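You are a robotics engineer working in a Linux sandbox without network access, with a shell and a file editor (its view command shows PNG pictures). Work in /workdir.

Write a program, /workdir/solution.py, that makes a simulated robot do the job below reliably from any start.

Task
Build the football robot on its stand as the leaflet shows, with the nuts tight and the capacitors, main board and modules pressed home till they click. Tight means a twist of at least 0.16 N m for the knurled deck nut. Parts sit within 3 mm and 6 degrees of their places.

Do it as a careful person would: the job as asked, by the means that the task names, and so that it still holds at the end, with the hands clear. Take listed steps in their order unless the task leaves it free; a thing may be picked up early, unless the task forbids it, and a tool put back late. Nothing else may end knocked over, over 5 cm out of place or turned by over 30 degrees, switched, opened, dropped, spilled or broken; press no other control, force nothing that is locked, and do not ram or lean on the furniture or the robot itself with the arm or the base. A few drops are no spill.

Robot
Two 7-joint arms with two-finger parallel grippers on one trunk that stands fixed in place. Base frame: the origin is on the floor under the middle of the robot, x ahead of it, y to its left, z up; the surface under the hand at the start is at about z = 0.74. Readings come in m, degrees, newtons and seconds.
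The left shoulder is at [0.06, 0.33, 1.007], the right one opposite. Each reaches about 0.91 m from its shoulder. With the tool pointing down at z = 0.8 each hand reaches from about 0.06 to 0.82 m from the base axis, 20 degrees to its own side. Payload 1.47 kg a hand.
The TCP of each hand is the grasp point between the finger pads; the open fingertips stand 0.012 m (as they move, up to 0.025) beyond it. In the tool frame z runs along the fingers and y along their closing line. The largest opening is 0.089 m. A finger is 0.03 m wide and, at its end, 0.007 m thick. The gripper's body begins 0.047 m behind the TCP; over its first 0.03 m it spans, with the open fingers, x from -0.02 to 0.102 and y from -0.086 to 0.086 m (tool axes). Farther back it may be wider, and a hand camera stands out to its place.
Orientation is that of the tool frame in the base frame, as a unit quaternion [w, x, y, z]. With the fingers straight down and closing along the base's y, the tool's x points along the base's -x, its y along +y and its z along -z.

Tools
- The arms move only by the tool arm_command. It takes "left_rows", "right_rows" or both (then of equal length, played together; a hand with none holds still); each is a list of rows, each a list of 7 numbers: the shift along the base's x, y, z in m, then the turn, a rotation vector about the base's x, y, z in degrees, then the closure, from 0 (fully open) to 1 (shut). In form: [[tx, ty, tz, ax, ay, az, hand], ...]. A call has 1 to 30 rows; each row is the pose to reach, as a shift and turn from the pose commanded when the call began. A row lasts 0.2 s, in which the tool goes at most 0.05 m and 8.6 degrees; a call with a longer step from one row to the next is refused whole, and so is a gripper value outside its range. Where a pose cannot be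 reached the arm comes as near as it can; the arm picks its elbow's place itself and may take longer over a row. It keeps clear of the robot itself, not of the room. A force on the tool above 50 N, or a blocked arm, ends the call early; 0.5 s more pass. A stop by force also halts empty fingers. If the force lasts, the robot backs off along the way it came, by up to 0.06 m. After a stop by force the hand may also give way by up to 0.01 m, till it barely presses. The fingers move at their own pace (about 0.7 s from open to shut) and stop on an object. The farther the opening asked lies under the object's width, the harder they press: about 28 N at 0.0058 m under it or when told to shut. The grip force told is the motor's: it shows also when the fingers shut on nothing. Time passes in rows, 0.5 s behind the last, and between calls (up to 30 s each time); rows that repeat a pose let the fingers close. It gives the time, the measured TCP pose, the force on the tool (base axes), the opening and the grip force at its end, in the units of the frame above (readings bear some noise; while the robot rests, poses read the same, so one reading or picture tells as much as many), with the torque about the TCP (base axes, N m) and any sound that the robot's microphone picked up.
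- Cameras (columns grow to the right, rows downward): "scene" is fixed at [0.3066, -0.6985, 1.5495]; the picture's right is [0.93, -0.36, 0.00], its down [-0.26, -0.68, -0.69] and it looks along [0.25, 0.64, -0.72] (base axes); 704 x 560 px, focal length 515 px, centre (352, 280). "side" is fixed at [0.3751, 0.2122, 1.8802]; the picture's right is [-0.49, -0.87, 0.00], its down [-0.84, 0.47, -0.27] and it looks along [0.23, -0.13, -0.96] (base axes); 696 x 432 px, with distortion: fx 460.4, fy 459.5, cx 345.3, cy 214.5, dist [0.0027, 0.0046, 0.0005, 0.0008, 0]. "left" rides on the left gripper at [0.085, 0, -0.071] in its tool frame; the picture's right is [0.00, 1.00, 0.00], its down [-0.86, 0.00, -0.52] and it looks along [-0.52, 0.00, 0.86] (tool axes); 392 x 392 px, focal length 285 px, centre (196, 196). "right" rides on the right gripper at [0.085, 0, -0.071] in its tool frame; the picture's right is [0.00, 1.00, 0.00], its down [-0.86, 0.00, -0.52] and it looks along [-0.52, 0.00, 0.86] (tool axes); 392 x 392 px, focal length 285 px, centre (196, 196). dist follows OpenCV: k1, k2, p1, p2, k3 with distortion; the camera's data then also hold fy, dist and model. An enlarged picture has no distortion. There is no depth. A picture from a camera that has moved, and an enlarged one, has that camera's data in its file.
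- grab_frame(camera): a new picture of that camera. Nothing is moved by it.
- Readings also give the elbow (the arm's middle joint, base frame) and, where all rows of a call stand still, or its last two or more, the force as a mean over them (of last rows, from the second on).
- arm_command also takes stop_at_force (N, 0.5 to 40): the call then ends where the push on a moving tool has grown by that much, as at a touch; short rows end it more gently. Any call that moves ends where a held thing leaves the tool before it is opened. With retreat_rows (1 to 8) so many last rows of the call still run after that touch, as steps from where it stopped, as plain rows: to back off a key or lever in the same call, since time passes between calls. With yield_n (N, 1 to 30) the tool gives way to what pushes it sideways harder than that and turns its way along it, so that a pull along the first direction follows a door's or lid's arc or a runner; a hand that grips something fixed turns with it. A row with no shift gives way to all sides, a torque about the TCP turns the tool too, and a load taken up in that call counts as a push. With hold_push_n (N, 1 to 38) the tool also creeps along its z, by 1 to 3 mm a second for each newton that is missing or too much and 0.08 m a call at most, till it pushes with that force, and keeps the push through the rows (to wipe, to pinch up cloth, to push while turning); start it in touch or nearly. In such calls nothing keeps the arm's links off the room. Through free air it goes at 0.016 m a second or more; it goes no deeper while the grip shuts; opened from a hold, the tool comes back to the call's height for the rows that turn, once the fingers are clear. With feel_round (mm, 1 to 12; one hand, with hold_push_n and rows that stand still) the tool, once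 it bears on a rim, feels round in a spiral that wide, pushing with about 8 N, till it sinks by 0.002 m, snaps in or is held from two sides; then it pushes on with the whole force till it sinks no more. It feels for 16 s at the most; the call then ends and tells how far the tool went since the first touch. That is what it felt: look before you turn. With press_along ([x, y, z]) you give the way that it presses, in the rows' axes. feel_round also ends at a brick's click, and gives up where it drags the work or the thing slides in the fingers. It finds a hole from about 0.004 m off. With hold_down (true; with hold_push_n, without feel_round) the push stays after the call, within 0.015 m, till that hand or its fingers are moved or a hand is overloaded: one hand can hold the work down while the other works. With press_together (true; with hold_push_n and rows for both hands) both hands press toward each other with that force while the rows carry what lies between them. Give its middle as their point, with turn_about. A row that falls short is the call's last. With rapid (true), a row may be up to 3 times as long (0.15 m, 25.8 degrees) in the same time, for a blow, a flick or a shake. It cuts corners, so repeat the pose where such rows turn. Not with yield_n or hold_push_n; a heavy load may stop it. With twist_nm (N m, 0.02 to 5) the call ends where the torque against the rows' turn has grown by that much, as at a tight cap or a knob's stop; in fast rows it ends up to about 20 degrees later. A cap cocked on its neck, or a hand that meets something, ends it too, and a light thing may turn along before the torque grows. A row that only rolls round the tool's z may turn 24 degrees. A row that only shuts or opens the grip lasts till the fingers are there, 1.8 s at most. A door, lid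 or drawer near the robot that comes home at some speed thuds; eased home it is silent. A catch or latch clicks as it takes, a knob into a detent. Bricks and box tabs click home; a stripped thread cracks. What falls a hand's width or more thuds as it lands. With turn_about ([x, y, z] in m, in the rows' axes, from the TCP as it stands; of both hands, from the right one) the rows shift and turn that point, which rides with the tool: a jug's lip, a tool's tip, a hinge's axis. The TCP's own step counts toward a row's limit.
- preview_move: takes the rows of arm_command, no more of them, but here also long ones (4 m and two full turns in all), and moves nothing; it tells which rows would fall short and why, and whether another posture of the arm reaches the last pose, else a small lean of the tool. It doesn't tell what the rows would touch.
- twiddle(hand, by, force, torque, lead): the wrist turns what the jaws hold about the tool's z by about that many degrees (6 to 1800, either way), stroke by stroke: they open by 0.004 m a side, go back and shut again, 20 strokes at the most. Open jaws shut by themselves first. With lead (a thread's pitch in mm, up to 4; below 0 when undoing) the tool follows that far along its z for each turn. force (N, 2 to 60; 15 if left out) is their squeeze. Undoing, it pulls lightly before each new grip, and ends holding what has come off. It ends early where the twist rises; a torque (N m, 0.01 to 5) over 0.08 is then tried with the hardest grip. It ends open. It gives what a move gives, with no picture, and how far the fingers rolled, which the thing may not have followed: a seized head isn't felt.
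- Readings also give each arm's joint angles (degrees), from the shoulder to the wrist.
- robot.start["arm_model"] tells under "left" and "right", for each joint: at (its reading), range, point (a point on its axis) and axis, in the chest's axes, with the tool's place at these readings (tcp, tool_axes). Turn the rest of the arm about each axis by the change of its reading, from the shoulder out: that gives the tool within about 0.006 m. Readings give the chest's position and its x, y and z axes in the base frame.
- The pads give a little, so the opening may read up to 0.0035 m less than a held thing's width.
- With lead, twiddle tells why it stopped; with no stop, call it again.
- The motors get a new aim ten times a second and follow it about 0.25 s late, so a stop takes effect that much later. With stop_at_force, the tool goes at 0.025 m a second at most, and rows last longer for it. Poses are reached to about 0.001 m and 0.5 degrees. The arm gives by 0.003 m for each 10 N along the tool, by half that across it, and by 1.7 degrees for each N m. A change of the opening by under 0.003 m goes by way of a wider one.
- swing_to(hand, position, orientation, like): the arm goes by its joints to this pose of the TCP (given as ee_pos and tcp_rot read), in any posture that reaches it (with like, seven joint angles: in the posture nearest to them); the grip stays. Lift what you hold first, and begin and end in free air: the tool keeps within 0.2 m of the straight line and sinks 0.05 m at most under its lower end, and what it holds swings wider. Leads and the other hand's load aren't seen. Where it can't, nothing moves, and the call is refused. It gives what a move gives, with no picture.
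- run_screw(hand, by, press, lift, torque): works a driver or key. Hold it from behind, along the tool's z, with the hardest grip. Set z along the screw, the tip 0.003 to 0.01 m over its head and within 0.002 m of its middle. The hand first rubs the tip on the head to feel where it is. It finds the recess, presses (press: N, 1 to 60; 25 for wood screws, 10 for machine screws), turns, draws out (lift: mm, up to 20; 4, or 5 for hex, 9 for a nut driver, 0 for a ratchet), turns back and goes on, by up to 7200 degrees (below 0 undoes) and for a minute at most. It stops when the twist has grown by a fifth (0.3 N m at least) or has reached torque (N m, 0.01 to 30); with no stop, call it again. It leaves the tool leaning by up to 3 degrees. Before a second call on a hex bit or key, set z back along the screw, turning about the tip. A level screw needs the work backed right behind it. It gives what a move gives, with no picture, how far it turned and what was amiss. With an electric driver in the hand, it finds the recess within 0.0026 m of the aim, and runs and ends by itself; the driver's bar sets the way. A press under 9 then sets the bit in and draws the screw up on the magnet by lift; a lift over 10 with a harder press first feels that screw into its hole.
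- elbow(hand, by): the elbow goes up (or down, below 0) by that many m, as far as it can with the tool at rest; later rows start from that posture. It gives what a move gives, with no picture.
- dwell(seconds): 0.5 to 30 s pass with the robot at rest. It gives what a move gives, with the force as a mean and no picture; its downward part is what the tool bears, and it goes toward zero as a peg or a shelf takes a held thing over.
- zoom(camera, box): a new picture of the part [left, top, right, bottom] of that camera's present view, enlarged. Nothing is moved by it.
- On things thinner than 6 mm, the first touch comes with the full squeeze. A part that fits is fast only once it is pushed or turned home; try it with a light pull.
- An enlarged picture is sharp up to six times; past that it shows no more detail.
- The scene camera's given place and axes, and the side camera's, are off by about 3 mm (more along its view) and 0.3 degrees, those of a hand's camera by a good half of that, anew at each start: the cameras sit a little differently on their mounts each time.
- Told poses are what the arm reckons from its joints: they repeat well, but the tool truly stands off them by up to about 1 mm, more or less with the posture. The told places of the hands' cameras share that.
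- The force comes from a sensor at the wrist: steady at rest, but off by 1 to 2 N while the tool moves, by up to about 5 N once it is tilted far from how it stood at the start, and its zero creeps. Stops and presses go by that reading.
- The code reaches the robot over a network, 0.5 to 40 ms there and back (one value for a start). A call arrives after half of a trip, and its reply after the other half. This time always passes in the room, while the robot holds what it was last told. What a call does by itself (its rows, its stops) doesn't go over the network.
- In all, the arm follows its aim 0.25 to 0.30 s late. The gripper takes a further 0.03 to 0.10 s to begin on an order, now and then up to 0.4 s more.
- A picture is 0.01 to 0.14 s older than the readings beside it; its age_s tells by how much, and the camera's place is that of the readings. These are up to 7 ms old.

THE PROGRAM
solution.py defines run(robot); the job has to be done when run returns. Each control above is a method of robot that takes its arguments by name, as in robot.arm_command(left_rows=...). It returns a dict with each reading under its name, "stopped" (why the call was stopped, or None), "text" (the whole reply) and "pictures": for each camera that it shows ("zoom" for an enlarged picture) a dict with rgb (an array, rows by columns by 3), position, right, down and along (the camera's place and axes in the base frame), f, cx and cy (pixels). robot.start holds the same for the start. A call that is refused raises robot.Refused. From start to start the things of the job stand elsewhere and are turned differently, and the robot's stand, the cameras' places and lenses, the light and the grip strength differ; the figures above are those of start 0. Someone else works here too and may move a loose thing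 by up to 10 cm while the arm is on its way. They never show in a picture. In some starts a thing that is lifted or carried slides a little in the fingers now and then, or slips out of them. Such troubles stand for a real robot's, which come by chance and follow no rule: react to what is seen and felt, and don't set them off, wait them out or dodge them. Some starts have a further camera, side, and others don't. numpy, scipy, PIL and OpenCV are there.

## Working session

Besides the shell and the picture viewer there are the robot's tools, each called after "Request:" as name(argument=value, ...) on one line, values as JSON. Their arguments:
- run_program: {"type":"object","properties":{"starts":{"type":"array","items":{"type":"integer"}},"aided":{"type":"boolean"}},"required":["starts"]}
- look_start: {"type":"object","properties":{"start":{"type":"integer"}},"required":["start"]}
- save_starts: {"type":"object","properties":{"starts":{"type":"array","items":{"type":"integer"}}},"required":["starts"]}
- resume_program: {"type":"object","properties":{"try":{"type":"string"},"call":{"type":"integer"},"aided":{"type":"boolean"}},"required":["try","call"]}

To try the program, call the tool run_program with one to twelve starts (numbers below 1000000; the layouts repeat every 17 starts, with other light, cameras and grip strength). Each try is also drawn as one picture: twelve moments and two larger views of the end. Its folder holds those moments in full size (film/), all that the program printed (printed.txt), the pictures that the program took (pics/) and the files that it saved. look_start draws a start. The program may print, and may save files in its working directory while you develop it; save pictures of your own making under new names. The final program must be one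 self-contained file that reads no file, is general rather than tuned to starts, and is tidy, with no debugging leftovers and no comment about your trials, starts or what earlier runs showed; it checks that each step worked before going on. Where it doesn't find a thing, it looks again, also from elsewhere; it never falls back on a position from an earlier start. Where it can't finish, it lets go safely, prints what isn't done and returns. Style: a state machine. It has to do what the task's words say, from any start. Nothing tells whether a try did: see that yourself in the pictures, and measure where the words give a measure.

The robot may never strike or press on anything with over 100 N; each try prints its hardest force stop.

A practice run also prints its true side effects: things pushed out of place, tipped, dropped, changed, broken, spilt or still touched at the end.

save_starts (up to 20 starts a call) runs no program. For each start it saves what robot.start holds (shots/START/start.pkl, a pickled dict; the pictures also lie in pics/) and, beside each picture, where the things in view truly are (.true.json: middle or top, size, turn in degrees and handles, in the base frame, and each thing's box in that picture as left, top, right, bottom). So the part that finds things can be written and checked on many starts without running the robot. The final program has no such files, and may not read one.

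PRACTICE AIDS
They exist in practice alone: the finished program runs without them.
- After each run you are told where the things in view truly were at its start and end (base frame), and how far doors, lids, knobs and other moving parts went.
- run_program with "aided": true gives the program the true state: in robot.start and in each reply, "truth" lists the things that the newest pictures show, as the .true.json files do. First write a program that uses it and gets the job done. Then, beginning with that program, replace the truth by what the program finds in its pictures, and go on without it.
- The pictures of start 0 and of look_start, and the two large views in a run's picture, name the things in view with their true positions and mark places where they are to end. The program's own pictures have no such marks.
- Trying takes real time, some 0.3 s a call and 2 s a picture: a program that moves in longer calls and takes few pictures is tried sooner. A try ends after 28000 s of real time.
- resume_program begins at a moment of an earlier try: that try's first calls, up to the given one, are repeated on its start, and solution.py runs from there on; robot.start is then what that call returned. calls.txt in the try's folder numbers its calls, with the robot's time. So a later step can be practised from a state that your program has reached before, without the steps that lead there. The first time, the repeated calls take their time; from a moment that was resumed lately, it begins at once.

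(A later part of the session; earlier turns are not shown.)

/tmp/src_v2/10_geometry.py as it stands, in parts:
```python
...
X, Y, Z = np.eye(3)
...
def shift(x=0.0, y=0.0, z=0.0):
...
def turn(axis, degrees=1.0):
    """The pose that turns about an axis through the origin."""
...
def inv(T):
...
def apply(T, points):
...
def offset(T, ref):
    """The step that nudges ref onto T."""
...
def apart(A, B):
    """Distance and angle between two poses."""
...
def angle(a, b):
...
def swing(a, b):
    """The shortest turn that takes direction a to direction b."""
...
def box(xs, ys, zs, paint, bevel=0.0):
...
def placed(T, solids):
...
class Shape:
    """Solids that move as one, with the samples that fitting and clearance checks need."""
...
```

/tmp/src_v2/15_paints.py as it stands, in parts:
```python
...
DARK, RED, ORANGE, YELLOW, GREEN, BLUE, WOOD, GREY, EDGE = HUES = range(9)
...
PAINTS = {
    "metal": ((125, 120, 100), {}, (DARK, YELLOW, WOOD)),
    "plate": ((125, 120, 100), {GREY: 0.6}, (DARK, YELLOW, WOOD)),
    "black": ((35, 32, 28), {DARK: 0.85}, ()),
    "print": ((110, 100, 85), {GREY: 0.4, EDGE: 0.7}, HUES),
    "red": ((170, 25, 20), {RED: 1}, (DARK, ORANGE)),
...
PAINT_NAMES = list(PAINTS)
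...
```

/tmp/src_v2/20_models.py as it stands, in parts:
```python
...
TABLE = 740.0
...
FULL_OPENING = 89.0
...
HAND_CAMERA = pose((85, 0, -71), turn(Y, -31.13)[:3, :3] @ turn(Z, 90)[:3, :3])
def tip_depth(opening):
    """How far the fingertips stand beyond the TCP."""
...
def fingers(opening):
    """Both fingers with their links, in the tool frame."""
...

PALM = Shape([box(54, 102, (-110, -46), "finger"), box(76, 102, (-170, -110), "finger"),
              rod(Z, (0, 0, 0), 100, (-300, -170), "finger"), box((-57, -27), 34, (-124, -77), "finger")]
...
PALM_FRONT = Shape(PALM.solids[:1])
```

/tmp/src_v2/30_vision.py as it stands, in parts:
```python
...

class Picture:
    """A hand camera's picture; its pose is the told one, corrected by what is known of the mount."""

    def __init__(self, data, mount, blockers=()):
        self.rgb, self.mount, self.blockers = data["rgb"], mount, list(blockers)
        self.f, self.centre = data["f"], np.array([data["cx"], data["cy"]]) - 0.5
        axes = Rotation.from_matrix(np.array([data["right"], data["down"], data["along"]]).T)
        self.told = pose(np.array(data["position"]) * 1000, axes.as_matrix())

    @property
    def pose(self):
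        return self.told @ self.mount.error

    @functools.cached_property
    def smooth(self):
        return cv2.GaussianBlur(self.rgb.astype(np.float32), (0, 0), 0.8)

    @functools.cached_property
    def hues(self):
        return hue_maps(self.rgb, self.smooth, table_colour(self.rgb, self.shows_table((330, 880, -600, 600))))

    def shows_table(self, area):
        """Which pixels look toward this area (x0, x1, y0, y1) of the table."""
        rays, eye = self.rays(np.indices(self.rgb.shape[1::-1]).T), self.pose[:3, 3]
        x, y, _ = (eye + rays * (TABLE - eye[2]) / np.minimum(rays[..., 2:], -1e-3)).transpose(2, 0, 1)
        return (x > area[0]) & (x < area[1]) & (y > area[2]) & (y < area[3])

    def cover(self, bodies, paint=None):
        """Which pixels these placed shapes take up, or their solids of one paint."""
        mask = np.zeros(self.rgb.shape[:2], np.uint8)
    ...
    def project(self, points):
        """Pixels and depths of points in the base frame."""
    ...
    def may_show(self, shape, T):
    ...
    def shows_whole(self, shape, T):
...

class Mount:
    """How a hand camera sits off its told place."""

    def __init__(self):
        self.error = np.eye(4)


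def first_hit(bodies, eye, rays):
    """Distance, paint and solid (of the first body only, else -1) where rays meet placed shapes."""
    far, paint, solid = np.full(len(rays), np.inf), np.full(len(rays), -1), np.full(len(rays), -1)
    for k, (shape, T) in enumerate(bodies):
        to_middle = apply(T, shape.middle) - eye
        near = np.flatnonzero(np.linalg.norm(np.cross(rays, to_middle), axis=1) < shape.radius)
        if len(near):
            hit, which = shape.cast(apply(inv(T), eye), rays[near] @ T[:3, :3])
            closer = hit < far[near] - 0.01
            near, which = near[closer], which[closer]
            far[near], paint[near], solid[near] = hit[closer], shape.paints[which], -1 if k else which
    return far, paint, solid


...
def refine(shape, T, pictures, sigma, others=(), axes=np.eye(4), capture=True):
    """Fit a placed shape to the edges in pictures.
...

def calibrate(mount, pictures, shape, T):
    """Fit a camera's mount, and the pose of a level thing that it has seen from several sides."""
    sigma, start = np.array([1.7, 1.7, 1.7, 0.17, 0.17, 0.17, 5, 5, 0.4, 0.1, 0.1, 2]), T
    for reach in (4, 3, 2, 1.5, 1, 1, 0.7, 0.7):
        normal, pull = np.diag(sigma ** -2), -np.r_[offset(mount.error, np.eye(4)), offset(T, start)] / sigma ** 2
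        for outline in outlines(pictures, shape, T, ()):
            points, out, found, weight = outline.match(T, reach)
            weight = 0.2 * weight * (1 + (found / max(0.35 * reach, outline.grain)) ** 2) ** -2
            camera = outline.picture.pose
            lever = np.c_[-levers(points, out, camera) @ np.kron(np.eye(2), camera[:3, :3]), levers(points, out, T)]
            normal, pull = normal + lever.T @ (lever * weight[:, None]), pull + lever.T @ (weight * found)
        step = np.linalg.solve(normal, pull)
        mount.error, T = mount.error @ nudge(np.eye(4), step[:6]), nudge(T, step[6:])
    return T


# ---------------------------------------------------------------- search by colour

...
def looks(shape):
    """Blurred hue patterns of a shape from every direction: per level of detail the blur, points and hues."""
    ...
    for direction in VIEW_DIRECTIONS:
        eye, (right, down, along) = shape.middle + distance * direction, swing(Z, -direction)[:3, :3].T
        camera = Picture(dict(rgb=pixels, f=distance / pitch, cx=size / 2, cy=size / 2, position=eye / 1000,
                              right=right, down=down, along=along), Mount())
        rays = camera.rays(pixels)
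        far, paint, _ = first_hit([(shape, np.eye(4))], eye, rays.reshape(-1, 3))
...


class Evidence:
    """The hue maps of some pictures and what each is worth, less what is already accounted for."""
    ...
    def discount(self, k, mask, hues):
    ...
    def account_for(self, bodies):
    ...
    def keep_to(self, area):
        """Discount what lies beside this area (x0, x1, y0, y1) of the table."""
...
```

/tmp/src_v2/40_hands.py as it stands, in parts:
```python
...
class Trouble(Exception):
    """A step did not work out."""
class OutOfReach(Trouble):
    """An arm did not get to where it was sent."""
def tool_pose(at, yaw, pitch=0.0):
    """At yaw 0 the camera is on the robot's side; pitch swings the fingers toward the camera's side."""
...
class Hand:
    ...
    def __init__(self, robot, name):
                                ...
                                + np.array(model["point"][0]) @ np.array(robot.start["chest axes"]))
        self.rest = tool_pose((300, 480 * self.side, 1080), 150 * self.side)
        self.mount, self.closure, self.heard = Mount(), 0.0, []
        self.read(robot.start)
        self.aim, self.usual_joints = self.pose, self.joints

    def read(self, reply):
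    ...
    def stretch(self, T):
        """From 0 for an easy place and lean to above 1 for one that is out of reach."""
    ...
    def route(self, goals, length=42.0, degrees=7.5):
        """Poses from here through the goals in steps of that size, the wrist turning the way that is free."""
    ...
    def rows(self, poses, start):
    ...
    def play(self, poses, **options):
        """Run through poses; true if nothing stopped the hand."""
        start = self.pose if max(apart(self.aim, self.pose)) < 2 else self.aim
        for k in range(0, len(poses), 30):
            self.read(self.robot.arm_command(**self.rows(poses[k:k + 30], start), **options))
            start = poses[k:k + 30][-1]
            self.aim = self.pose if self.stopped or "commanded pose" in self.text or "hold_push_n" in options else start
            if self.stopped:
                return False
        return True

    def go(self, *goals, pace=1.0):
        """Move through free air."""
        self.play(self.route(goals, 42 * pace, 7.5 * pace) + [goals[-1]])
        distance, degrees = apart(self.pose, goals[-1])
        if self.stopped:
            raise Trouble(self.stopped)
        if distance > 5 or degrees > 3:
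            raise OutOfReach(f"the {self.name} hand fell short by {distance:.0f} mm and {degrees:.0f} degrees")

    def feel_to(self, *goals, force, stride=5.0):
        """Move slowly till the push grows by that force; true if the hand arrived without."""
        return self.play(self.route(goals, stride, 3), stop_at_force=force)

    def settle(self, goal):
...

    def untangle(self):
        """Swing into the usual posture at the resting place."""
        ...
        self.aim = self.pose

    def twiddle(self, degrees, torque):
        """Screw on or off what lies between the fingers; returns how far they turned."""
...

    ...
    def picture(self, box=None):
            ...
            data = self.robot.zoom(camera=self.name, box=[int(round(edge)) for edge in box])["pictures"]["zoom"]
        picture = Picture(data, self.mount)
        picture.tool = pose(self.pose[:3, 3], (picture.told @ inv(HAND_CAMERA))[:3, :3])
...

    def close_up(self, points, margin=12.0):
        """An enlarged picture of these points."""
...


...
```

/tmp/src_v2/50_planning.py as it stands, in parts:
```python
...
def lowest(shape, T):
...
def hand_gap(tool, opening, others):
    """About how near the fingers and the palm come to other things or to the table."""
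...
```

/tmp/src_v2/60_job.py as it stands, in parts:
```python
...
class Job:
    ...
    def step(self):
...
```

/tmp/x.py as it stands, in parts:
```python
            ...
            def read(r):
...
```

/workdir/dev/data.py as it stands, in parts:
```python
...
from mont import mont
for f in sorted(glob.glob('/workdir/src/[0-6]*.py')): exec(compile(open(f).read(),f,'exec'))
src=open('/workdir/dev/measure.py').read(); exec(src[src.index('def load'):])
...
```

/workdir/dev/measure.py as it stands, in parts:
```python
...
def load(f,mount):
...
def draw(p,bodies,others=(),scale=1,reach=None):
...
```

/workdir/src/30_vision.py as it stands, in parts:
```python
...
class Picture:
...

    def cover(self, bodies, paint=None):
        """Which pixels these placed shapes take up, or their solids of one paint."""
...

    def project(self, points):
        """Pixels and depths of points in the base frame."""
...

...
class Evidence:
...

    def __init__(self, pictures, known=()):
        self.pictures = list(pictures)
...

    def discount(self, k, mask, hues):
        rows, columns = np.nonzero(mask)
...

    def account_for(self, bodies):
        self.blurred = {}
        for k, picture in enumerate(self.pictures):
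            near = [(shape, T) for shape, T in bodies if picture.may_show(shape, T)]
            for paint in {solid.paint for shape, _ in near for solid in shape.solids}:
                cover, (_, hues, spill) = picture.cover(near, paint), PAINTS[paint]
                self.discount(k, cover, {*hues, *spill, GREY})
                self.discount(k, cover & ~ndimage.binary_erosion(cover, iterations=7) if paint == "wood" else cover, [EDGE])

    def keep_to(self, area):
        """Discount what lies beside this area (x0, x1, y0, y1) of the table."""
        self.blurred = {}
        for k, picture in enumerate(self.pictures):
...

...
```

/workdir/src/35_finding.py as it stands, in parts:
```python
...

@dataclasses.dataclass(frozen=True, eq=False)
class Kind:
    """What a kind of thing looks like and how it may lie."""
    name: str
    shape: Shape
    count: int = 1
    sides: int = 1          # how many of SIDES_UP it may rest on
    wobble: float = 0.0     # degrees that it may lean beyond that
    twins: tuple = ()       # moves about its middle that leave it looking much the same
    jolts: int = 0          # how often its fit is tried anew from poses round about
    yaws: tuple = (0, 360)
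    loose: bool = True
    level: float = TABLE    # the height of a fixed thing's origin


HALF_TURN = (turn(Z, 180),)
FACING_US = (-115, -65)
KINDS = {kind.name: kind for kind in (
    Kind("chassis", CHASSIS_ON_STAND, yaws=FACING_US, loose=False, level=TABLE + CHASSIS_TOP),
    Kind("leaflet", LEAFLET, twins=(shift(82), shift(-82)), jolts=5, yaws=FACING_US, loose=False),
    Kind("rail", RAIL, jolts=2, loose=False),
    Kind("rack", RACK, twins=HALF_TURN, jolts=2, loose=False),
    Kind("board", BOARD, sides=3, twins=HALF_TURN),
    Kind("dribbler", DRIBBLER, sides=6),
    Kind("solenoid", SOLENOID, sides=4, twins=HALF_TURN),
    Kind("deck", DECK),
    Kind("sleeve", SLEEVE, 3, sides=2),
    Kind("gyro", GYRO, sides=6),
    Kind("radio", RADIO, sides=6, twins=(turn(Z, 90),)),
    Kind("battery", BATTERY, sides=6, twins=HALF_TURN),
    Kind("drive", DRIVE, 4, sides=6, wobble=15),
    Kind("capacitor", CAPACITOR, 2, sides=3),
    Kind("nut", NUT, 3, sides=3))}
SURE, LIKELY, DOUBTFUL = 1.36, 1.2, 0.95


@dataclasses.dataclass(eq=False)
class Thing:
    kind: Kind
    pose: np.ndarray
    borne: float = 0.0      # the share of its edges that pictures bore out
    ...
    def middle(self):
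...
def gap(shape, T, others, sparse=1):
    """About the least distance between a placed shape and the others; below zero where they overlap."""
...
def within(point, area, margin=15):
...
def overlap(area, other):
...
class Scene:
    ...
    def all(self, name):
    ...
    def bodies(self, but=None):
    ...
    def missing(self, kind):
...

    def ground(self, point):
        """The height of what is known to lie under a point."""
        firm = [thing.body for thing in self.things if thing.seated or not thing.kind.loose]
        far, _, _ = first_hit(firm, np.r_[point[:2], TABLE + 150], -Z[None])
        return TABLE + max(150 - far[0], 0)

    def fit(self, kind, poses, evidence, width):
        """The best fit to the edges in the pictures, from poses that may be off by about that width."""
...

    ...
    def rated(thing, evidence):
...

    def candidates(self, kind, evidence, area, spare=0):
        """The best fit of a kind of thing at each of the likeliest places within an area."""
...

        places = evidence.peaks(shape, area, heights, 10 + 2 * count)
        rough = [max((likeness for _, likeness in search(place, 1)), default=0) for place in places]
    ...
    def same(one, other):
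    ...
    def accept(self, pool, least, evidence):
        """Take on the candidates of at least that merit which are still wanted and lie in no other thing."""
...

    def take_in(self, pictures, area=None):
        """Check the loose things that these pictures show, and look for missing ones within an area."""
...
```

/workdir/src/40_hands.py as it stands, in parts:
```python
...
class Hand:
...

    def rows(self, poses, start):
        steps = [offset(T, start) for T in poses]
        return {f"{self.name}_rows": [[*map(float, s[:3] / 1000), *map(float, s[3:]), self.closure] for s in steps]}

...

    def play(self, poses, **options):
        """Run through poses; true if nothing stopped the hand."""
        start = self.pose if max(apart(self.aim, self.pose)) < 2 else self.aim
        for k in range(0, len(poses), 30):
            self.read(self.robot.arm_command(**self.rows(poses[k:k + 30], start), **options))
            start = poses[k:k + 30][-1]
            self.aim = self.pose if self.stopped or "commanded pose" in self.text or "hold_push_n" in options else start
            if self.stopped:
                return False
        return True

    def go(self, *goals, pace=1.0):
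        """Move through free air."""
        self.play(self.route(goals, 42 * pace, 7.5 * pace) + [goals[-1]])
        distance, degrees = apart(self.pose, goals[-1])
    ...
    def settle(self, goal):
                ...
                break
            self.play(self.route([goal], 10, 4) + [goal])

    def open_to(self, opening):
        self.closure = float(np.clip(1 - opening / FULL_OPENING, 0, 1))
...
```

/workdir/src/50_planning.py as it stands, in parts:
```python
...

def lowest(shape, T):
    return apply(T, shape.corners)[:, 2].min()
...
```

View /tmp/m.png

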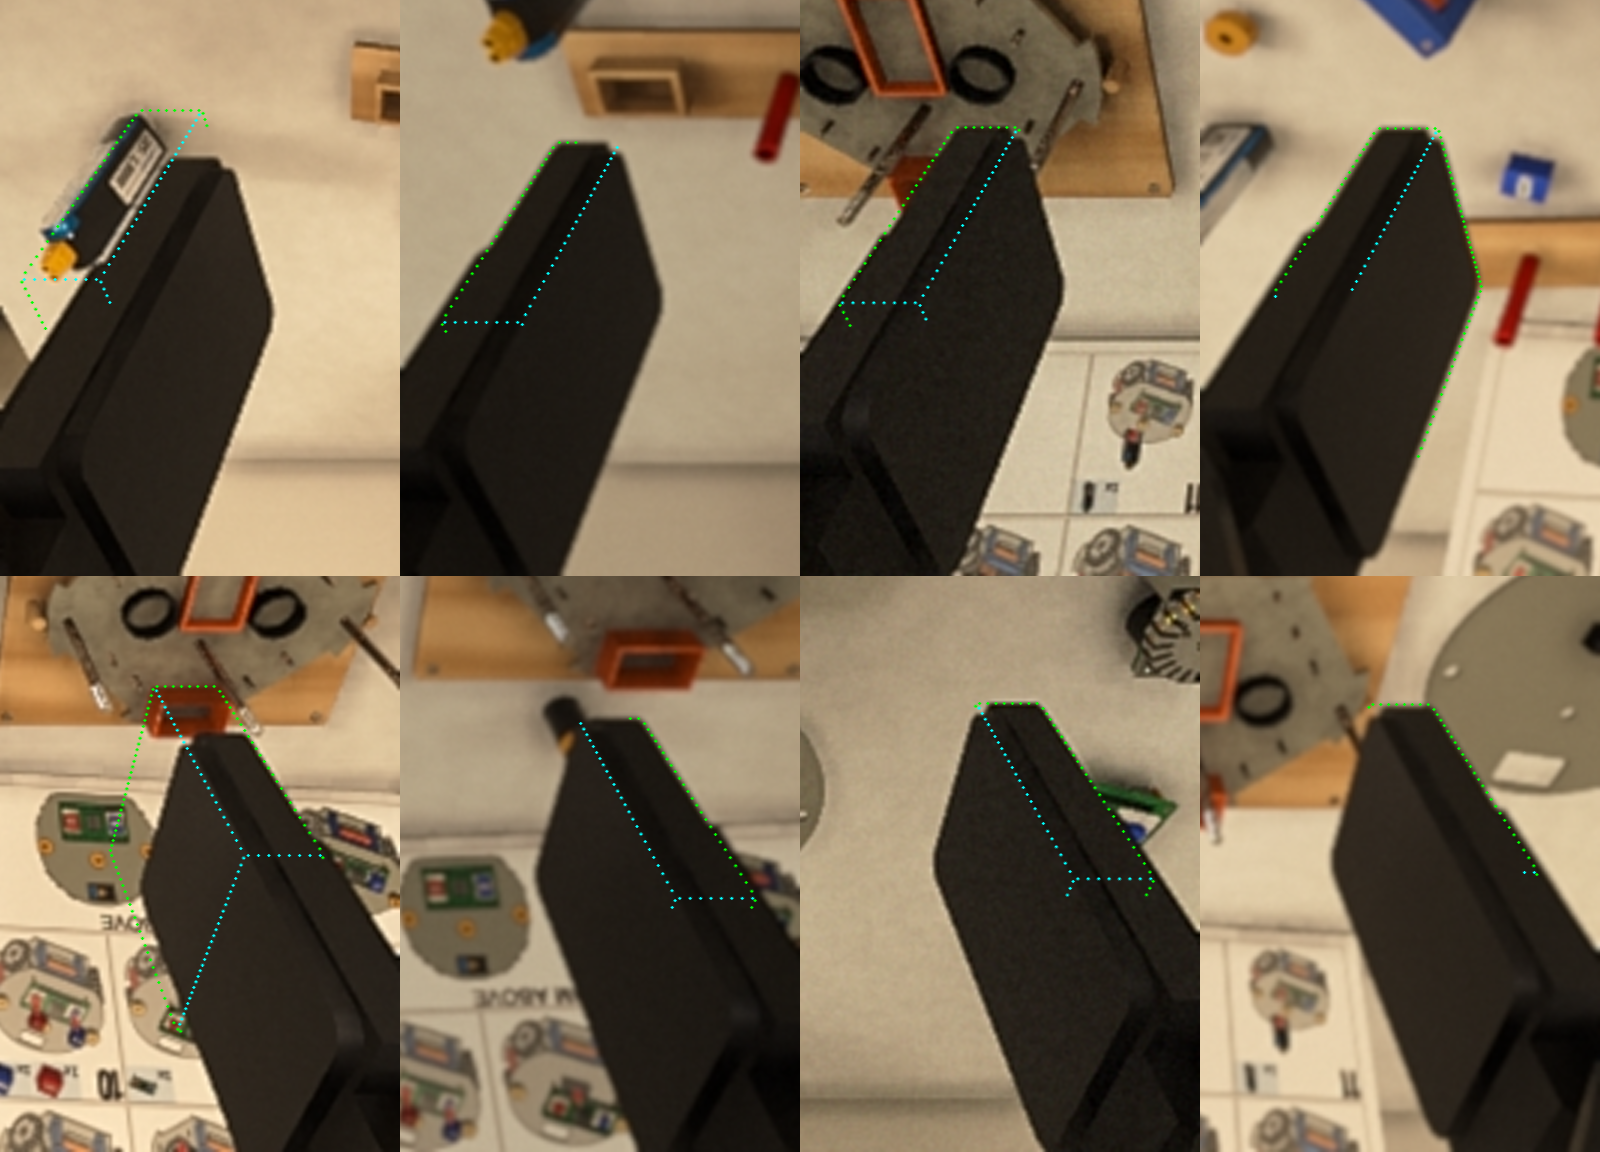

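```bash
cd /workdir && cat > /tmp/t3.py <<'P'
exec(open('dev/data.py').read())
P_=[]
for k in range(17):
    s=pickle.load(open(f'shots/{k}/start.pkl','rb')); P_+=[Picture(s['pictures'][h],Mount()) for h in('left','right')]
def pads(dy,t,w,dz,o=88.8):
    y,z=o/2,tip_depth(o)+dz; one=[box(w,(y+dy,y+t),(z-34,z),'black',0.8)]; return Shape(one+placed(turn(Z,180),one),1)
def est(p,sh,show=False):
    tool=p.told@inv(HAND_CAMERA)
    T,b=refine(sh,tool,[p],(2,2,2,.01,.01,.01),(),tool)
    T,b=refine(sh,T,[p],(2,2,2,.01,.01,.01),(),tool,capture=False)
    e=-HAND_CAMERA[:3,:3].T@offset(inv(tool)@T,np.eye(4))[:3]
    return e,b,draw(p,[(sh,T)],scale=3)[600:] if show else None
if __name__=='__main__':
  for a in [(0,7.5,30,-.5),(0,8,30,-.5),(0,8.5,30,-.5),(0,8,29,-.5),(0,8.5,29,-.5),(0,8,31,-.5),(0,7.5,31,-.5),(0,7.5,32,-.5)]:
    sh=pads(*a); r=[est(p,sh) for p in P_]
    E=np.array([x[0] for x in r]); print(a,E.mean(0),E.std(0),np.mean([x[1] for x in r]).round(3),np.min([x[1] for x in r]).round(3),E[[2,3,6,7,8,9],2]-E[:,2].mean())
P
python /tmp/t3.py
```

```text
(0, 7.5, 30, -0.5) [-0.15 -0.19  0.9 ] [0.95 0.95 1.83] 0.504 0.462 [ 2.62  1.52 -1.86 -4.65  1.82 -0.37]
(0, 8, 30, -0.5) [-0.16 -0.3   0.76] [0.96 0.94 1.83] 0.51 0.409 [ 2.68  0.33 -1.83 -4.66  1.96 -0.42]
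(0, 8.5, 30, -0.5) [-0.16 -0.21  0.68] [0.96 1.28 1.52] 0.488 0.334 [ 1.31  1.72 -1.74  0.56  0.62 -0.24]
(0, 8, 29, -0.5) [-0.17 -0.36  0.95] [0.98 1.18 1.42] 0.461 0.252 [ 2.55  1.29 -1.97 -1.82  1.54 -1.28]
(0, 8.5, 29, -0.5) [-0.16 -0.47  0.6 ] [0.96 0.96 1.86] 0.499 0.39 [ 2.67  1.48 -1.85 -4.69  1.92 -0.46]
(0, 8, 31, -0.5) [-0.16  0.15  1.08] [0.94 0.97 1.33] 0.442 0.273 [ 1.66  0.38 -1.84 -1.49  1.7  -0.39]
(0, 7.5, 31, -0.5) [-0.17  0.08  1.1 ] [0.96 1.08 1.36] 0.484 0.301 [ 2.53  1.54 -2.01 -1.58  1.84 -0.99]
(0, 7.5, 32, -0.5) [-0.15  0.53  1.26] [0.94 0.92 1.8 ] 0.456 0.403 [ 2.58  1.47 -1.81 -4.62  1.85 -0.47]
```

```bash
cd /workdir && cp -r src /tmp/src_v2b && python - <<'P'
def edit(p,*pairs):
    s=open(p).read()
    for a,b in pairs:
        assert s.count(a)==1,(p,a,s.count(a)); s=s.replace(a,b)
    open(p,'w').write(s)
def cut(p,a,b,new=''):
    s=open(p).read(); i=s.index(a); j=s.index(b,i); open(p,'w').write(s[:i]+new+s[j:])
V='src/30_vision.py'
cut(V,'class Picture:','    @functools.cached_property\n    def smooth','''class Picture:
    """A picture, the pose of the camera that took it, and the shapes that stand in its view."""

    def __init__(self, rgb, focus, centre, camera, blockers=()):
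        self.rgb, self.f, self.centre = rgb, focus, np.array(centre) - 0.5
        self.pose, self.blockers = camera, blockers

''')
cut(V,'class Mount:','def first_hit')
cut(V,'def calibrate(','# ---------------------------------------------------------------- search by colour')
edit(V,('''        eye, (right, down, along) = shape.middle + distance * direction, swing(Z, -direction)[:3, :3].T
        camera = Picture(dict(rgb=pixels, f=distance / pitch, cx=size / 2, cy=size / 2, position=eye / 1000,
                              right=right, down=down, along=along), Mount())
''','''        eye = shape.middle + distance * direction
        camera = Picture(pixels, distance / pitch, (size / 2, size / 2), pose(eye) @ swing(Z, -direction))
'''))
edit('src/20_models.py',('''PALM = Shape(''','''def pads(opening):
    """The ends of both fingers, as the hand's camera sees them."""
    y, z = opening / 2, tip_depth(opening) - 1.2
    one = [box(30, (y, y + 7.5), (z - 34, z), "black", 0.8)]
    return Shape(one + placed(turn(Z, 180), one), 1)


PALM = Shape('''))
H='src/40_hands.py'
edit(H,('''        self.rest = tool_pose((300, 480 * self.side, 1080), 150 * self.side)
        self.mount, self.closure, self.heard = Mount(), 0.0, []
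        self.read(robot.start)
        self.aim, self.usual_joints = self.pose, self.joints
''','''        self.rest = tool_pose((350, 500 * self.side, 1080), 160 * self.side)
        self.camera, self.closure, self.heard = HAND_CAMERA, 0.0, []
        self.read(robot.start)
        self.aim = self.pose
'''),
('''        start = self.pose if max(apart(self.aim, self.pose)) < 2 else self.aim
''','''        start = self.aim if 2 < max(apart(self.aim, self.pose)) < 20 else self.pose
'''),
('''            self.aim = self.pose if self.stopped or "commanded pose" in self.text or "hold_push_n" in options else start
            if self.stopped:
                return False
        return True
''','''            fell_short = "short by" in self.text
            reset = self.stopped or fell_short or "commanded pose" in self.text or "hold_push_n" in options
            self.aim = self.pose if reset else start
            if self.stopped or fell_short:
                break
        return not self.stopped
'''),
('''        self.play(self.route(goals, 42 * pace, 7.5 * pace) + [goals[-1]])
        distance, degrees = apart(self.pose, goals[-1])
        if self.stopped:
            raise Trouble(self.stopped)
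        if distance > 5 or degrees > 3:
            raise OutOfReach(f"the {self.name} hand fell short by {distance:.0f} mm and {degrees:.0f} degrees")
''','''        if not self.play(self.route(goals, 42 * pace, 7.5 * pace) + [goals[-1]]):
            raise Trouble(self.stopped)
        self.check_at(goals[-1])

    def check_at(self, goal):
        distance, degrees = apart(self.pose, goal)
        if distance > 12 or degrees > 4:
            raise OutOfReach(f"the {self.name} hand fell short by {distance:.0f} mm and {degrees:.0f} degrees")
'''),
('''        return self.play(self.route(goals, stride, 3), stop_at_force=force)
''','''        arrived = self.play(self.route(goals, stride, 3), stop_at_force=force)
        if arrived:
            self.check_at(goals[-1])
        return arrived
'''))
cut(H,'    def untangle','    def twiddle','''    @property
    def tangle(self):
        """How far the joints of the shoulder are turned from their middles."""
        return np.abs(self.joints[[0, 2]]).max()

    def swing_to_rest(self):
        """Go by the joints to the resting place, into a posture that leaves them all room to turn."""
        x, y, z, w = Rotation.from_matrix(self.rest[:3, :3]).as_quat()
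        self.read(self.robot.swing_to(hand=self.name, position=list(self.rest[:3, 3] / 1000), orientation=[w, x, y, z],
                                      like=[-20, -30, -10, 125, 0, 88, -45]))
        self.aim = self.pose

''')
cut(H,'        picture = Picture(data, self.mount)','    def close_up','''        told = Rotation.from_matrix(np.array([data["right"], data["down"], data["along"]]).T).as_matrix()
        tool = pose(self.pose[:3, 3], told @ HAND_CAMERA[:3, :3].T)
        blockers = [(fingers(round(self.opening)), tool), (PALM_FRONT, tool)]
        return Picture(data["rgb"], data["f"], (data["cx"], data["cy"]), tool @ self.camera, blockers)

    def tool_in(self, picture):
        return picture.pose @ inv(self.camera)

    def calibrate(self):
        """Find from the look of the fingers how the camera sits on the hand; true if they showed well."""
        picture = self.picture()
        tool, picture.blockers = self.tool_in(picture), ()
        fits = [refine(pads(self.opening), pose(along * picture.pose[:3, 2]) @ tool, [picture], (2, 2, 2, 0.01, 0.01, 0.01))
                for along in (-4, -2, 0, 2, 4)]
        seen, borne = max(fits, key=lambda fit: fit[1])
        self.camera = inv(seen) @ picture.pose if borne > 0.42 else self.camera
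        return borne > 0.42

''')
P
grep -n "mount\|Mount\|\.told\|\.tool\b" src/*.py | grep -v "grip.tool" | cut -c1-170
```

```text
src/50_planning.py:169:        level = [way for way in picks if angle((attitude @ way[2].tool)[:3, 2], -Z) < 66
src/50_planning.py:170:                 and abs((attitude @ way[2].tool)[2, 1]) < 0.3]
src/60_job.py:157:            poses.append(calibrate(hand.mount, pictures, *self.chassis.body))
src/60_job.py:244:            return refine(shape, T, [picture], (*sigma, 0.1 if shape.round else 0.5), self.scene.bodies(thing), picture.tool)
src/60_job.py:246:        T, borne = fit(picture.tool @ self.held, 0.7, 0.4, 0.4, 0.4, 1.5)
src/60_job.py:247:        slides = [fit(picture.tool @ shift(z=down) @ self.held, 2, 0.4, 2.5, 0.5, 5) for down in (0, 5)]
src/60_job.py:249:        self.log("held", borne, offset(inv(picture.tool) @ T, self.held), borne_slid, offset(inv(picture.tool) @ slid, self.held), hand.opening, (pictur
src/60_job.py:253:        self.held, thing.pose = inv(picture.tool) @ T, T
```

```bash
cd /workdir && cat > dev/ed.py <<'P'
def edit(p,*pairs):
    s=open(p).read()
    for a,b in pairs:
        assert s.count(a)==1,(p,a,s.count(a)); s=s.replace(a,b)
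    open(p,'w').write(s)
def cut(p,a,b,new=''):
    s=open(p).read(); assert s.count(a)==1,(p,a,s.count(a)); i=s.index(a); j=s.index(b,i) if b else len(s); open(p,'w').write(s[:i]+new+s[j:])
G,PA,M,V,F,H,PL,J=['/workdir/src/'+n for n in('10_geometry.py','15_paints.py','20_models.py','30_vision.py','35_finding.py','40_hands.py','50_planning.py','60_job.py')]
P
python - <<'P'
exec(open('/workdir/dev/ed.py').read())
cut(H,'    def play(','    def go(','''    def play(self, poses, **options):
        """Run through poses, as far as the arm reaches; true if nothing stopped the hand."""
        if not 2 < max(apart(self.aim, self.pose)) < 20:
            self.aim = self.pose
        for batch in (poses[k:k + 30] for k in range(0, len(poses), 30)):
            self.read(self.robot.arm_command(**self.rows(batch), **options))
            yielded = self.stopped or "hold_push_n" in options or "commanded pose" in self.text or "short by" in self.text
            self.aim = self.pose if yielded else batch[-1]
            distance, degrees = apart(self.aim, batch[-1])
            if self.stopped or distance > 7 or degrees > 1:
                break
        return not self.stopped

''')
edit(H,('''    def rows(self, poses, start):
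        steps = [offset(T, start) for T in poses]
''','''    def rows(self, poses):
        steps = [offset(T, self.aim) for T in poses]
'''),
('''                break
            self.play(self.route([goal], 10, 4) + [goal])
''','''                break
            self.aim = self.pose
            self.play(self.route([goal], 10, 4) + [goal])
'''))
P
sed -n '/    def route/,/    def rows/p' src/40_hands.py | head -8
```

```text
    def route(self, goals, length=42.0, degrees=7.5):
        """Poses from here through the goals in steps of that size, the wrist turning the way that is free."""
        poses, here = [], self.pose
        wound = self.winding(here)
        wound += 360 * round((self.side * self.joints[6] - wound) / 360)
        for goal in goals:
            wound_goal = self.winding(goal)
            if apart(goal, here)[1] < 20 and abs(wound_goal - wound) > 270:
```

```bash
cd /workdir && python - <<'P'
exec(open('/workdir/dev/ed.py').read())
edit(H,('''        if not 2 < max(apart(self.aim, self.pose)) < 20:
            self.aim = self.pose
''','''        distance, degrees = apart(self.aim, self.pose)
        if not 2 < distance < 20 or degrees > 4:
            self.aim = self.pose
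'''))
# ---- vision
cut(V,'    def cover(self','    def project(','''    def covers(self, bodies):
        """For each paint that shows of these placed shapes, the pixels that it takes up."""
        size, stride = self.rgb.shape[1::-1], 4
        rays = self.rays(np.indices(size).T[stride // 2::stride, stride // 2::stride])
        paints = first_hit(bodies, self.pose[:3, 3], rays.reshape(-1, 3))[1].reshape(rays.shape[:2])
        return {PAINT_NAMES[paint]: cv2.dilate(cv2.resize(np.uint8(paints == paint), size), np.ones((9, 9), np.uint8)) > 0
                for paint in np.unique(paints[paints >= 0])}

''')
cut(V,'    def __init__(self, pictures, known=())','    def discount','''    def __init__(self, pictures, known=(), wary=True):
        self.pictures, self.wary = list(pictures), wary
        clear = [~np.any([np.zeros(p.rgb.shape[:2]), *p.covers(p.blockers).values()], 0)[..., None] for p in pictures]
        self.hues = [p.hues * mask for p, mask in zip(pictures, clear)]
        self.worth = [np.ones_like(p.hues) * mask for p, mask in zip(pictures, clear)]
        self.account_for(known)

''')
cut(V,'    def account_for','    def keep_to','''    def account_for(self, bodies):
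        """Discount the hues of known things; if wary, also all that bare metal and wood may look like."""
        self.blurred = {}
        for k, picture in enumerate(self.pictures):
            for paint, cover in picture.covers([body for body in bodies if picture.may_show(*body)]).items():
                _, hues, spill = PAINTS[paint]
                self.discount(k, cover, {*hues, GREY})
                if self.wary or paint not in ("metal", "plate", "wood"):
                    self.discount(k, cover, spill)
                    self.discount(k, cover & ~ndimage.binary_erosion(cover, iterations=7) if paint == "wood" else cover, [EDGE])

''')
# ---- finding
cut(F,'    def ground(','    def fit(','''    def ground(self, point):
        """The height of what is known to lie under a point."""
        firm = [thing.body for thing in self.things if thing.seated or not thing.kind.loose]
        far, _, _ = first_hit(firm, point + 15 * Z, -Z[None])
        return max(point[2] + 15 - far[0], TABLE)

''')
cut(F,'    def candidates(','        places = evidence.peaks','''    def candidates(self, kind, evidence, area, spare=0, heights=None):
        """The best fit of a kind of thing at each of the likeliest places within an area."""
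        shape, count, found = kind.shape, self.missing(kind) + spare, []
        width = np.clip(shape.radius / 4, 6, 50)
        if heights is None:
            heights = TABLE + max(shape.middle[2], 10) * np.array([0.6, 1, 1.4]) if kind.loose else kind.level + shape.middle[2:]

        def search(place, rounds):
            ground = self.ground(place)
            return evidence.search(kind, place, width, TABLE if kind.wobble and ground < TABLE + 15 else ground, self.rng, rounds)

''')
cut(F,'    def take_in(',None,'''    def tumbled(self, kind, evidence, area, poses):
        """Candidates for a thing that may have come to lie any way up, also on the robot that is being built."""
        on_stand = within(self.all("chassis")[0].middle, area, 110)
        heights = np.arange(TABLE + 8, TABLE + kind.shape.radius + 105 * on_stand, np.clip(kind.shape.radius / 2, 8, 16))
        level = self.candidates(kind, evidence, area, 1, heights)
        any_way = dataclasses.replace(kind, sides=6, wobble=22)
        leaning = self.candidates(any_way, evidence, area, 1, heights) + [self.fit(any_way, [T], evidence, 2.5) for T in poses]
        leaning = [self.rated(Thing(kind, thing.pose, thing.borne), evidence) for thing in leaning]
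        return level + [thing for thing in leaning
                        if not any(self.same(thing, other) and other.merit > thing.merit - 0.06 for other in level)]

    def take_in(self, pictures, area=None, fallen=None):
        """Check the loose things that these pictures show, and look within an area for the missing or the fallen kind."""
        area = overlap(area or self.table, self.table)
        shown = [thing for thing in self.things if thing.kind.loose and not thing.seated
                 and sum(p.shows_whole(*thing.body) for p in pictures) >= min(2, len(pictures))]
        self.things = [thing for thing in self.things if thing not in shown]
        evidence = Evidence(pictures, self.bodies(), wary=not fallen)
        evidence.keep_to(self.table)
        pool = [self.fit(thing.kind, [thing.pose], evidence, 2.5) for thing in shown]
        self.accept([thing for thing in pool if not thing.kind.wobble and thing.kind is not fallen], SURE, evidence)
        if fallen and self.missing(fallen):
            pool += self.tumbled(fallen, evidence, area, [thing.pose for thing in shown if thing.kind is fallen])
        searched = {}
        for least in (SURE, LIKELY, DOUBTFUL):
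            for kind in () if fallen else KINDS.values():
                if kind.loose and self.missing(kind) and searched.get(kind) != len(self.things):
                    searched[kind] = len(self.things)
                    pool += self.candidates(kind, evidence, area)
                    self.accept(pool, SURE, evidence)
            self.accept(pool, least, evidence)
''')
# ---- planning
cut(PL,'@dataclasses.dataclass(frozen=True, eq=False)\nclass Grip','def lowest','''@dataclasses.dataclass(frozen=True, eq=False)
class Grip:
    tool: np.ndarray        # the tool's pose in the part's frame
    width: float
    flaw: float = 0.0       # how much worse it is than a deep and square one
    final: bool = False     # whether the part can be fitted from it


ALONG_X, ALONG_Y, ALL_ROUND = (90, 270), (0, 180), range(0, 360, 15)
SQUARE, SLIGHT, STEEP, ANY_PITCH = (0,), (-12, 0, 12), range(-60, 61, 12), range(-180, 180, 12)


def grips(centre, width, bite, yaws, pitches=ANY_PITCH, final=False, aside=0):
    """Grips round a point of a part; the fingertips reach beyond that point by the bite."""
    return [Grip(tool_pose(centre, yaw, pitch) @ shift(x, 0, bite - tip_depth(width)), width,
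                 final * abs(pitch) / 25 + max(2 - bite, 0) / 12 + aside / 25, final)
            for yaw in yaws for pitch in pitches for x in {aside, -aside}]


def module_grips(wide, deep):
    return [grip for width, yaws in ((wide, ALONG_X), (deep, ALONG_Y)) for grip in
            grips((0, 0, 10), width, 5, yaws, SQUARE, True) + grips((0, 0, 10), width, 2, yaws) + grips((0, 0, 10), width, -3, yaws)]


GRIPS = {
    "solenoid": grips((0, 0, 15), 26, 5, ALONG_X, SQUARE, True) + grips((0, 0, 15), 26, 5, ALONG_X, STEEP)
    + grips((0, -10, 14), 70, 1, ALONG_Y),
    "dribbler": grips((0, 0, 48), 16, 9, ALONG_Y, SLIGHT, True) + grips((0, 0, 48), 16, 9, ALONG_Y, STEEP)
    + grips((0, 0, 42), 76, 5, ALONG_X) + grips((0, 0, 34), 76, -6, ALONG_X),
    "drive": grips((10.3, 0, 38), 36.4, 10, ALONG_X, SLIGHT, True) + grips((10.3, 0, 38), 36.4, 10, ALONG_X)
    + grips((10.3, 0, 32), 36.4, 2, ALONG_X) + grips((24.1, 0, 21.2), 56.6, 7, ALONG_Y),
    "capacitor": grips((0, 0, 45), 22, 4, ALL_ROUND, SQUARE, True) + grips((0, 0, 34), 22, 5, ALL_ROUND, STEEP)
    + grips((0, 0, 30), 22, 5, ALONG_Y) + grips((0, 0, 36), 22, 6, ALONG_Y, aside=8),
    "sleeve": grips((0, 0, 50), 12.9, 8, ALL_ROUND, SLIGHT, True) + grips((0, 0, 46), 12.9, 4, ALL_ROUND, STEEP)
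    + grips((0, 0, 29), 12.9, 4, ALONG_Y) + grips((0, 0, 46), 12.9, 3, ALONG_Y, aside=11),
    "deck": grips((0, -27.85, 8), 13.9, 4.3, ALONG_Y, SQUARE, True) + grips((0, -27.85, 9.5), 13.9, 1.5, ALONG_Y, (-15, 15)),
    "nut": grips((0, 0, 9), 22.6, 5, ALL_ROUND, SQUARE, True) + grips((0, 0, 9), 22.6, 2, ALL_ROUND, range(-24, 25, 12))
    + [grip for aside in (0, 6, 11) for grip in grips((0, 0, 9.2), 22.6, 1.5, ALONG_Y, aside=aside)],
    "board": grips((0, 0, 23), 22.1, 5, ALONG_X + ALONG_Y, SQUARE, True)
    + grips((0, 0, 25), 22.1, 2, ALONG_Y, range(-24, 25, 12)) + grips((0, 0, 13), 56, 1, ALONG_Y),
    "gyro": module_grips(22.8, 22.8),
    "radio": module_grips(19.8, 25.8),
    "battery": grips((0, 0, 84), 18.4, 10, ALONG_Y, SLIGHT, True) + grips((0, 0, 86), 34.8, 8, ALONG_X, range(-36, 37, 12), True)
    + grips((0, 0, 62), 18.4, 6, ALONG_Y) + grips((0, 0, 62), 34.8, 3, ALONG_X) + grips((0, 0, 62), 34.8, -5, ALONG_X),
}
STANDING = {"drive": turn(Y, -13)}
HOVER, LIFT = 70.0, 45.0


''')
cut(PL,'@dataclasses.dataclass\nclass Plan',None,'''def handy(tool):
    """Whether the tool points down steeply enough, with both fingers about equally high."""
    return angle(tool[:3, 2], -Z) < 66 and abs(tool[2, 1]) < 0.42


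def cheapest(ways):
    return sorted((way for way in ways if way[0] < np.inf), key=lambda way: way[0])


@dataclasses.dataclass
class Plan:
    hand: Hand
    grip: Grip
    opening: float          # of the fingers on their way to the part
    goal: np.ndarray        # the part's pose when it is let go
    final: bool


class Planner:
    """Finds a grip that takes a part to its seat, or else to a place where it can be gripped anew."""

    def __init__(self, scene, hands, thing, step, shunned):
        self.scene, self.hands, self.thing, self.step, self.shunned = scene, hands, thing, step, shunned
        self.shape, self.grips, self.others = thing.kind.shape, GRIPS[step.name], scene.bodies(thing)
        self.standing, self.rooms = STANDING.get(step.name, np.eye(4)), {}

    def room(self, tool, width, part, play):
        """The best opening for coming to a part or leaving it, and the room that the hand then has."""
        key = (tool.round(1) + 0).tobytes(), width, play
        if key not in self.rooms:
            best = width, min(hand_gap(tool, width, self.others), gap(PALM, tool, [(self.shape, part)]))
            options = []
            for opening in (min(width + extra, FULL_OPENING) for extra in play if best[1] > 0.8):
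                room = min(hand_gap(tool @ shift(z=-back), opening, self.others) for back in (0, 20, 45, 80))
                options.append((min(room, best[1] + 2, 0.5 * (opening - width) + 3 * (len(play) == 1)), opening))
                if room > 0.5 * (opening - width):
                    break
            self.rooms[key] = max(options)[::-1] if options else best
        return self.rooms[key]

    def effort(self, hand, part, grip, rise=LIFT):
        """How hard it is to reach a grip, and to lift the part from there; inf if that cannot be done."""
        tool = part @ grip.tool
        strain = max(hand.strain(tool), hand.stretch(shift(z=rise) @ tool), hand.stretch(tool @ shift(z=-HOVER)))
        failures = sum(max(1 - apart(tool, T)[1] / 50, 0) for other, T in self.shunned
                       if other is hand and apart(tool, T)[0] < 30)
        across = max(-hand.side * tool[1, 3] - 120, 0) / 200
        return strain ** 3 + (angle(tool[:3, 2], -Z) / 50) ** 2 + across + 0.6 * failures if strain < 1 else np.inf

    def cramp(self, part, grip, play=(16, 10, 6)):
        room = self.room(part @ grip.tool, grip.width, part, play)[1]
        return 1.5 * max(1 - room / 5, 0) ** 2 if room > 0.8 else np.inf

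    def picks(self, part, grips, count=10):
        """Cost, hand and grip of the best ways to take up a part; grips tells a further cost for each."""
        ways, found = [], []
        for grip, cost in grips.items():
            tool = part @ grip.tool
            if handy(tool) and lowest(fingers(round(grip.width)), tool) > TABLE:
                cost += grip.flaw + abs(tool[2, 1])
                ways += [(cost + self.effort(hand, part, grip), hand, grip) for hand in self.hands]
        for cost, hand, grip in cheapest(ways):
            if len(found) < count or cost < found[count - 1][0]:
                found = cheapest(found + [(cost + self.cramp(part, grip), hand, grip)])
        return found[:count]

    @functools.cached_property
    def fittings(self):
        """For each hand and final grip, the cost of the best way to hold the part at its seat, and that seat."""
        seat, table, efforts = self.scene.all(self.step.host)[0].pose @ self.step.seat, {}, {}
        for hand, grip in itertools.product(self.hands, (grip for grip in self.grips if grip.final)):
            ways = []
            for part in (seat @ turn(Z, 360 * k / self.step.ways) for k in range(self.step.ways)):
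                key = hand, ((part @ grip.tool).round(1) + 0).tobytes()
                if key not in efforts:
                    cost = self.effort(hand, part, grip, self.step.rise)
                    efforts[key] = cost + self.cramp(part, grip, (5,)) if cost < np.inf else cost
                ways.append((efforts[key], part))
            for way in cheapest(ways)[:1]:
                table[hand, grip] = way
        return table

    def to_seat(self, part):
        """Cost, hand and grip of the ways that take a part straight to its seat."""
        return cheapest((cost + self.fittings[hand, grip][0], hand, grip)
                        for cost, hand, grip in self.picks(part, {grip: 0 for _, grip in self.fittings}, 40)
                        if (hand, grip) in self.fittings)

    def to_stand(self, part):
        """The same for the ways that take a part up so that it can be stood on the table."""
        return self.picks(part, {grip: 0 for grip in self.grips if self.lowered(self.standing, grip)[1] < 5}, 1)

    @functools.cached_property
    def free_places(self):
        """Some places on the table with room round them, near the part and the stand if possible."""
        stand, here = self.scene.all("chassis")[0].pose[:3, 3], self.thing.middle
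        grid = np.array([[x, y, TABLE + 8] for x in np.arange(self.scene.table[0] + 40 + self.shape.radius, 720, 25)
                         for y in np.arange(-500, 501, 25)])
        room = np.min([cKDTree(apply(T, shape.cloud)[:, :2]).query(grid[:, :2])[0] for shape, T in self.others], 0) - self.shape.radius
        cost = (np.maximum(70 - room, 0) / 35) ** 2 + np.abs(grid[:, 0] - 500) / 300 \\
            + np.abs(grid[:, 1] - stand[1]) / 700 + np.linalg.norm(grid - here, axis=1) / 500
        places = []
        for k in np.argsort(cost):
            if room[k] > 12 and len(places) < 7 and all(np.linalg.norm(grid[k] - place) > 110 for _, place in places):
                places.append((cost[k], grid[k]))
        return places

    def lowered(self, attitude, grip):
        """The part in this attitude as near the table as it and the hand can come, and how far it then has to fall."""
        part = shift(z=TABLE - lowest(self.shape, attitude)) @ attitude
        tool = part @ grip.tool
        if not handy(tool) or abs(tool[2, 1]) > 0.3:
            return part, np.inf
        fall = max(TABLE + 1 - min(lowest(shape, tool) for shape in (fingers(round(grip.width)), PALM)), 0)
        return shift(z=fall) @ part, fall

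    @staticmethod
    def righted(grip):
        """The most nearly upright attitude that a part can be given in this grip."""
        return max((tool_pose((0, 0, 0), 0, pitch) @ inv(grip.tool) for pitch in STEEP), key=lambda T: T[2, 2])

    def by_way_of(self, picks, attitude, onward):
        """Ways to put the part down from one of the picks, in the attitude for its grip, such that there is a way onward."""
        ways, checked, after = [], [], {}
        for pick, hand, grip in picks:
            low, fall = self.lowered(attitude(grip), grip)
            for (cost, place), yaw in itertools.product(self.free_places, range(0, 360, 20)):
                goal = shift(*place[:2]) @ turn(Z, yaw) @ shift(*-apply(low, self.shape.middle)[:2]) @ low
                ways.append((cost + pick + self.effort(hand, goal, grip), hand, grip, goal, shift(z=-fall) @ goal))
        for cost, hand, grip, goal, rest in cheapest(ways):
            if (len(checked) >= 6 and cost > checked[0][0]) or len(after) > 25:
                break
            cost, key = cost + self.cramp(goal, grip, (10,)), rest.round(1).tobytes()
            if cost < np.inf:
                if key not in after:
                    after[key] = min((way[0] for way in onward(rest)), default=np.inf) if onward else 0
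                checked = cheapest(checked + [(cost + 0.5 * after[key], hand, grip, goal)])
        return checked

    def plan(self):
        """The best plan for the part as it lies: to its seat, stood up, moved as it is, or at least turned more upright."""
        part = self.thing.pose

        def plan(hand, grip, goal, final):
            return Plan(hand, grip, self.room(part @ grip.tool, grip.width, part, (16, 10, 6))[0], goal, final)

        for _, hand, grip in self.to_seat(part):
            return plan(hand, grip, self.fittings[hand, grip][1], True)
        for attitude, onward, most in ((lambda grip: self.standing, self.to_seat, 5),
                                       (lambda grip: pose(rot=part[:3, :3]), self.to_stand, 2), (self.righted, None, 30)):
            falls = {grip: self.lowered(attitude(grip), grip)[1] for grip in self.grips if handy(part @ grip.tool)}
            grips = {grip: fall / (most + 2) + angle(attitude(grip)[:3, 2], Z) / 15 for grip, fall in falls.items() if fall < most}
            for _, hand, grip, goal in self.by_way_of(self.picks(part, grips), attitude, onward):
                return plan(hand, grip, goal, False)
        return None

    def put_down(self, hand, grip):
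        """A plan for freeing the hand of the part that it holds in this grip, if there is any."""
        for attitude, onward in ((lambda grip: self.standing, self.to_seat), (self.righted, None)):
            if self.lowered(attitude(grip), grip)[1] < 30:
                for _, _, _, goal in self.by_way_of([(0, hand, grip)], attitude, onward):
                    return Plan(hand, grip, grip.width, goal, False)
        return None
''')
P
```

```text
(no output)
```

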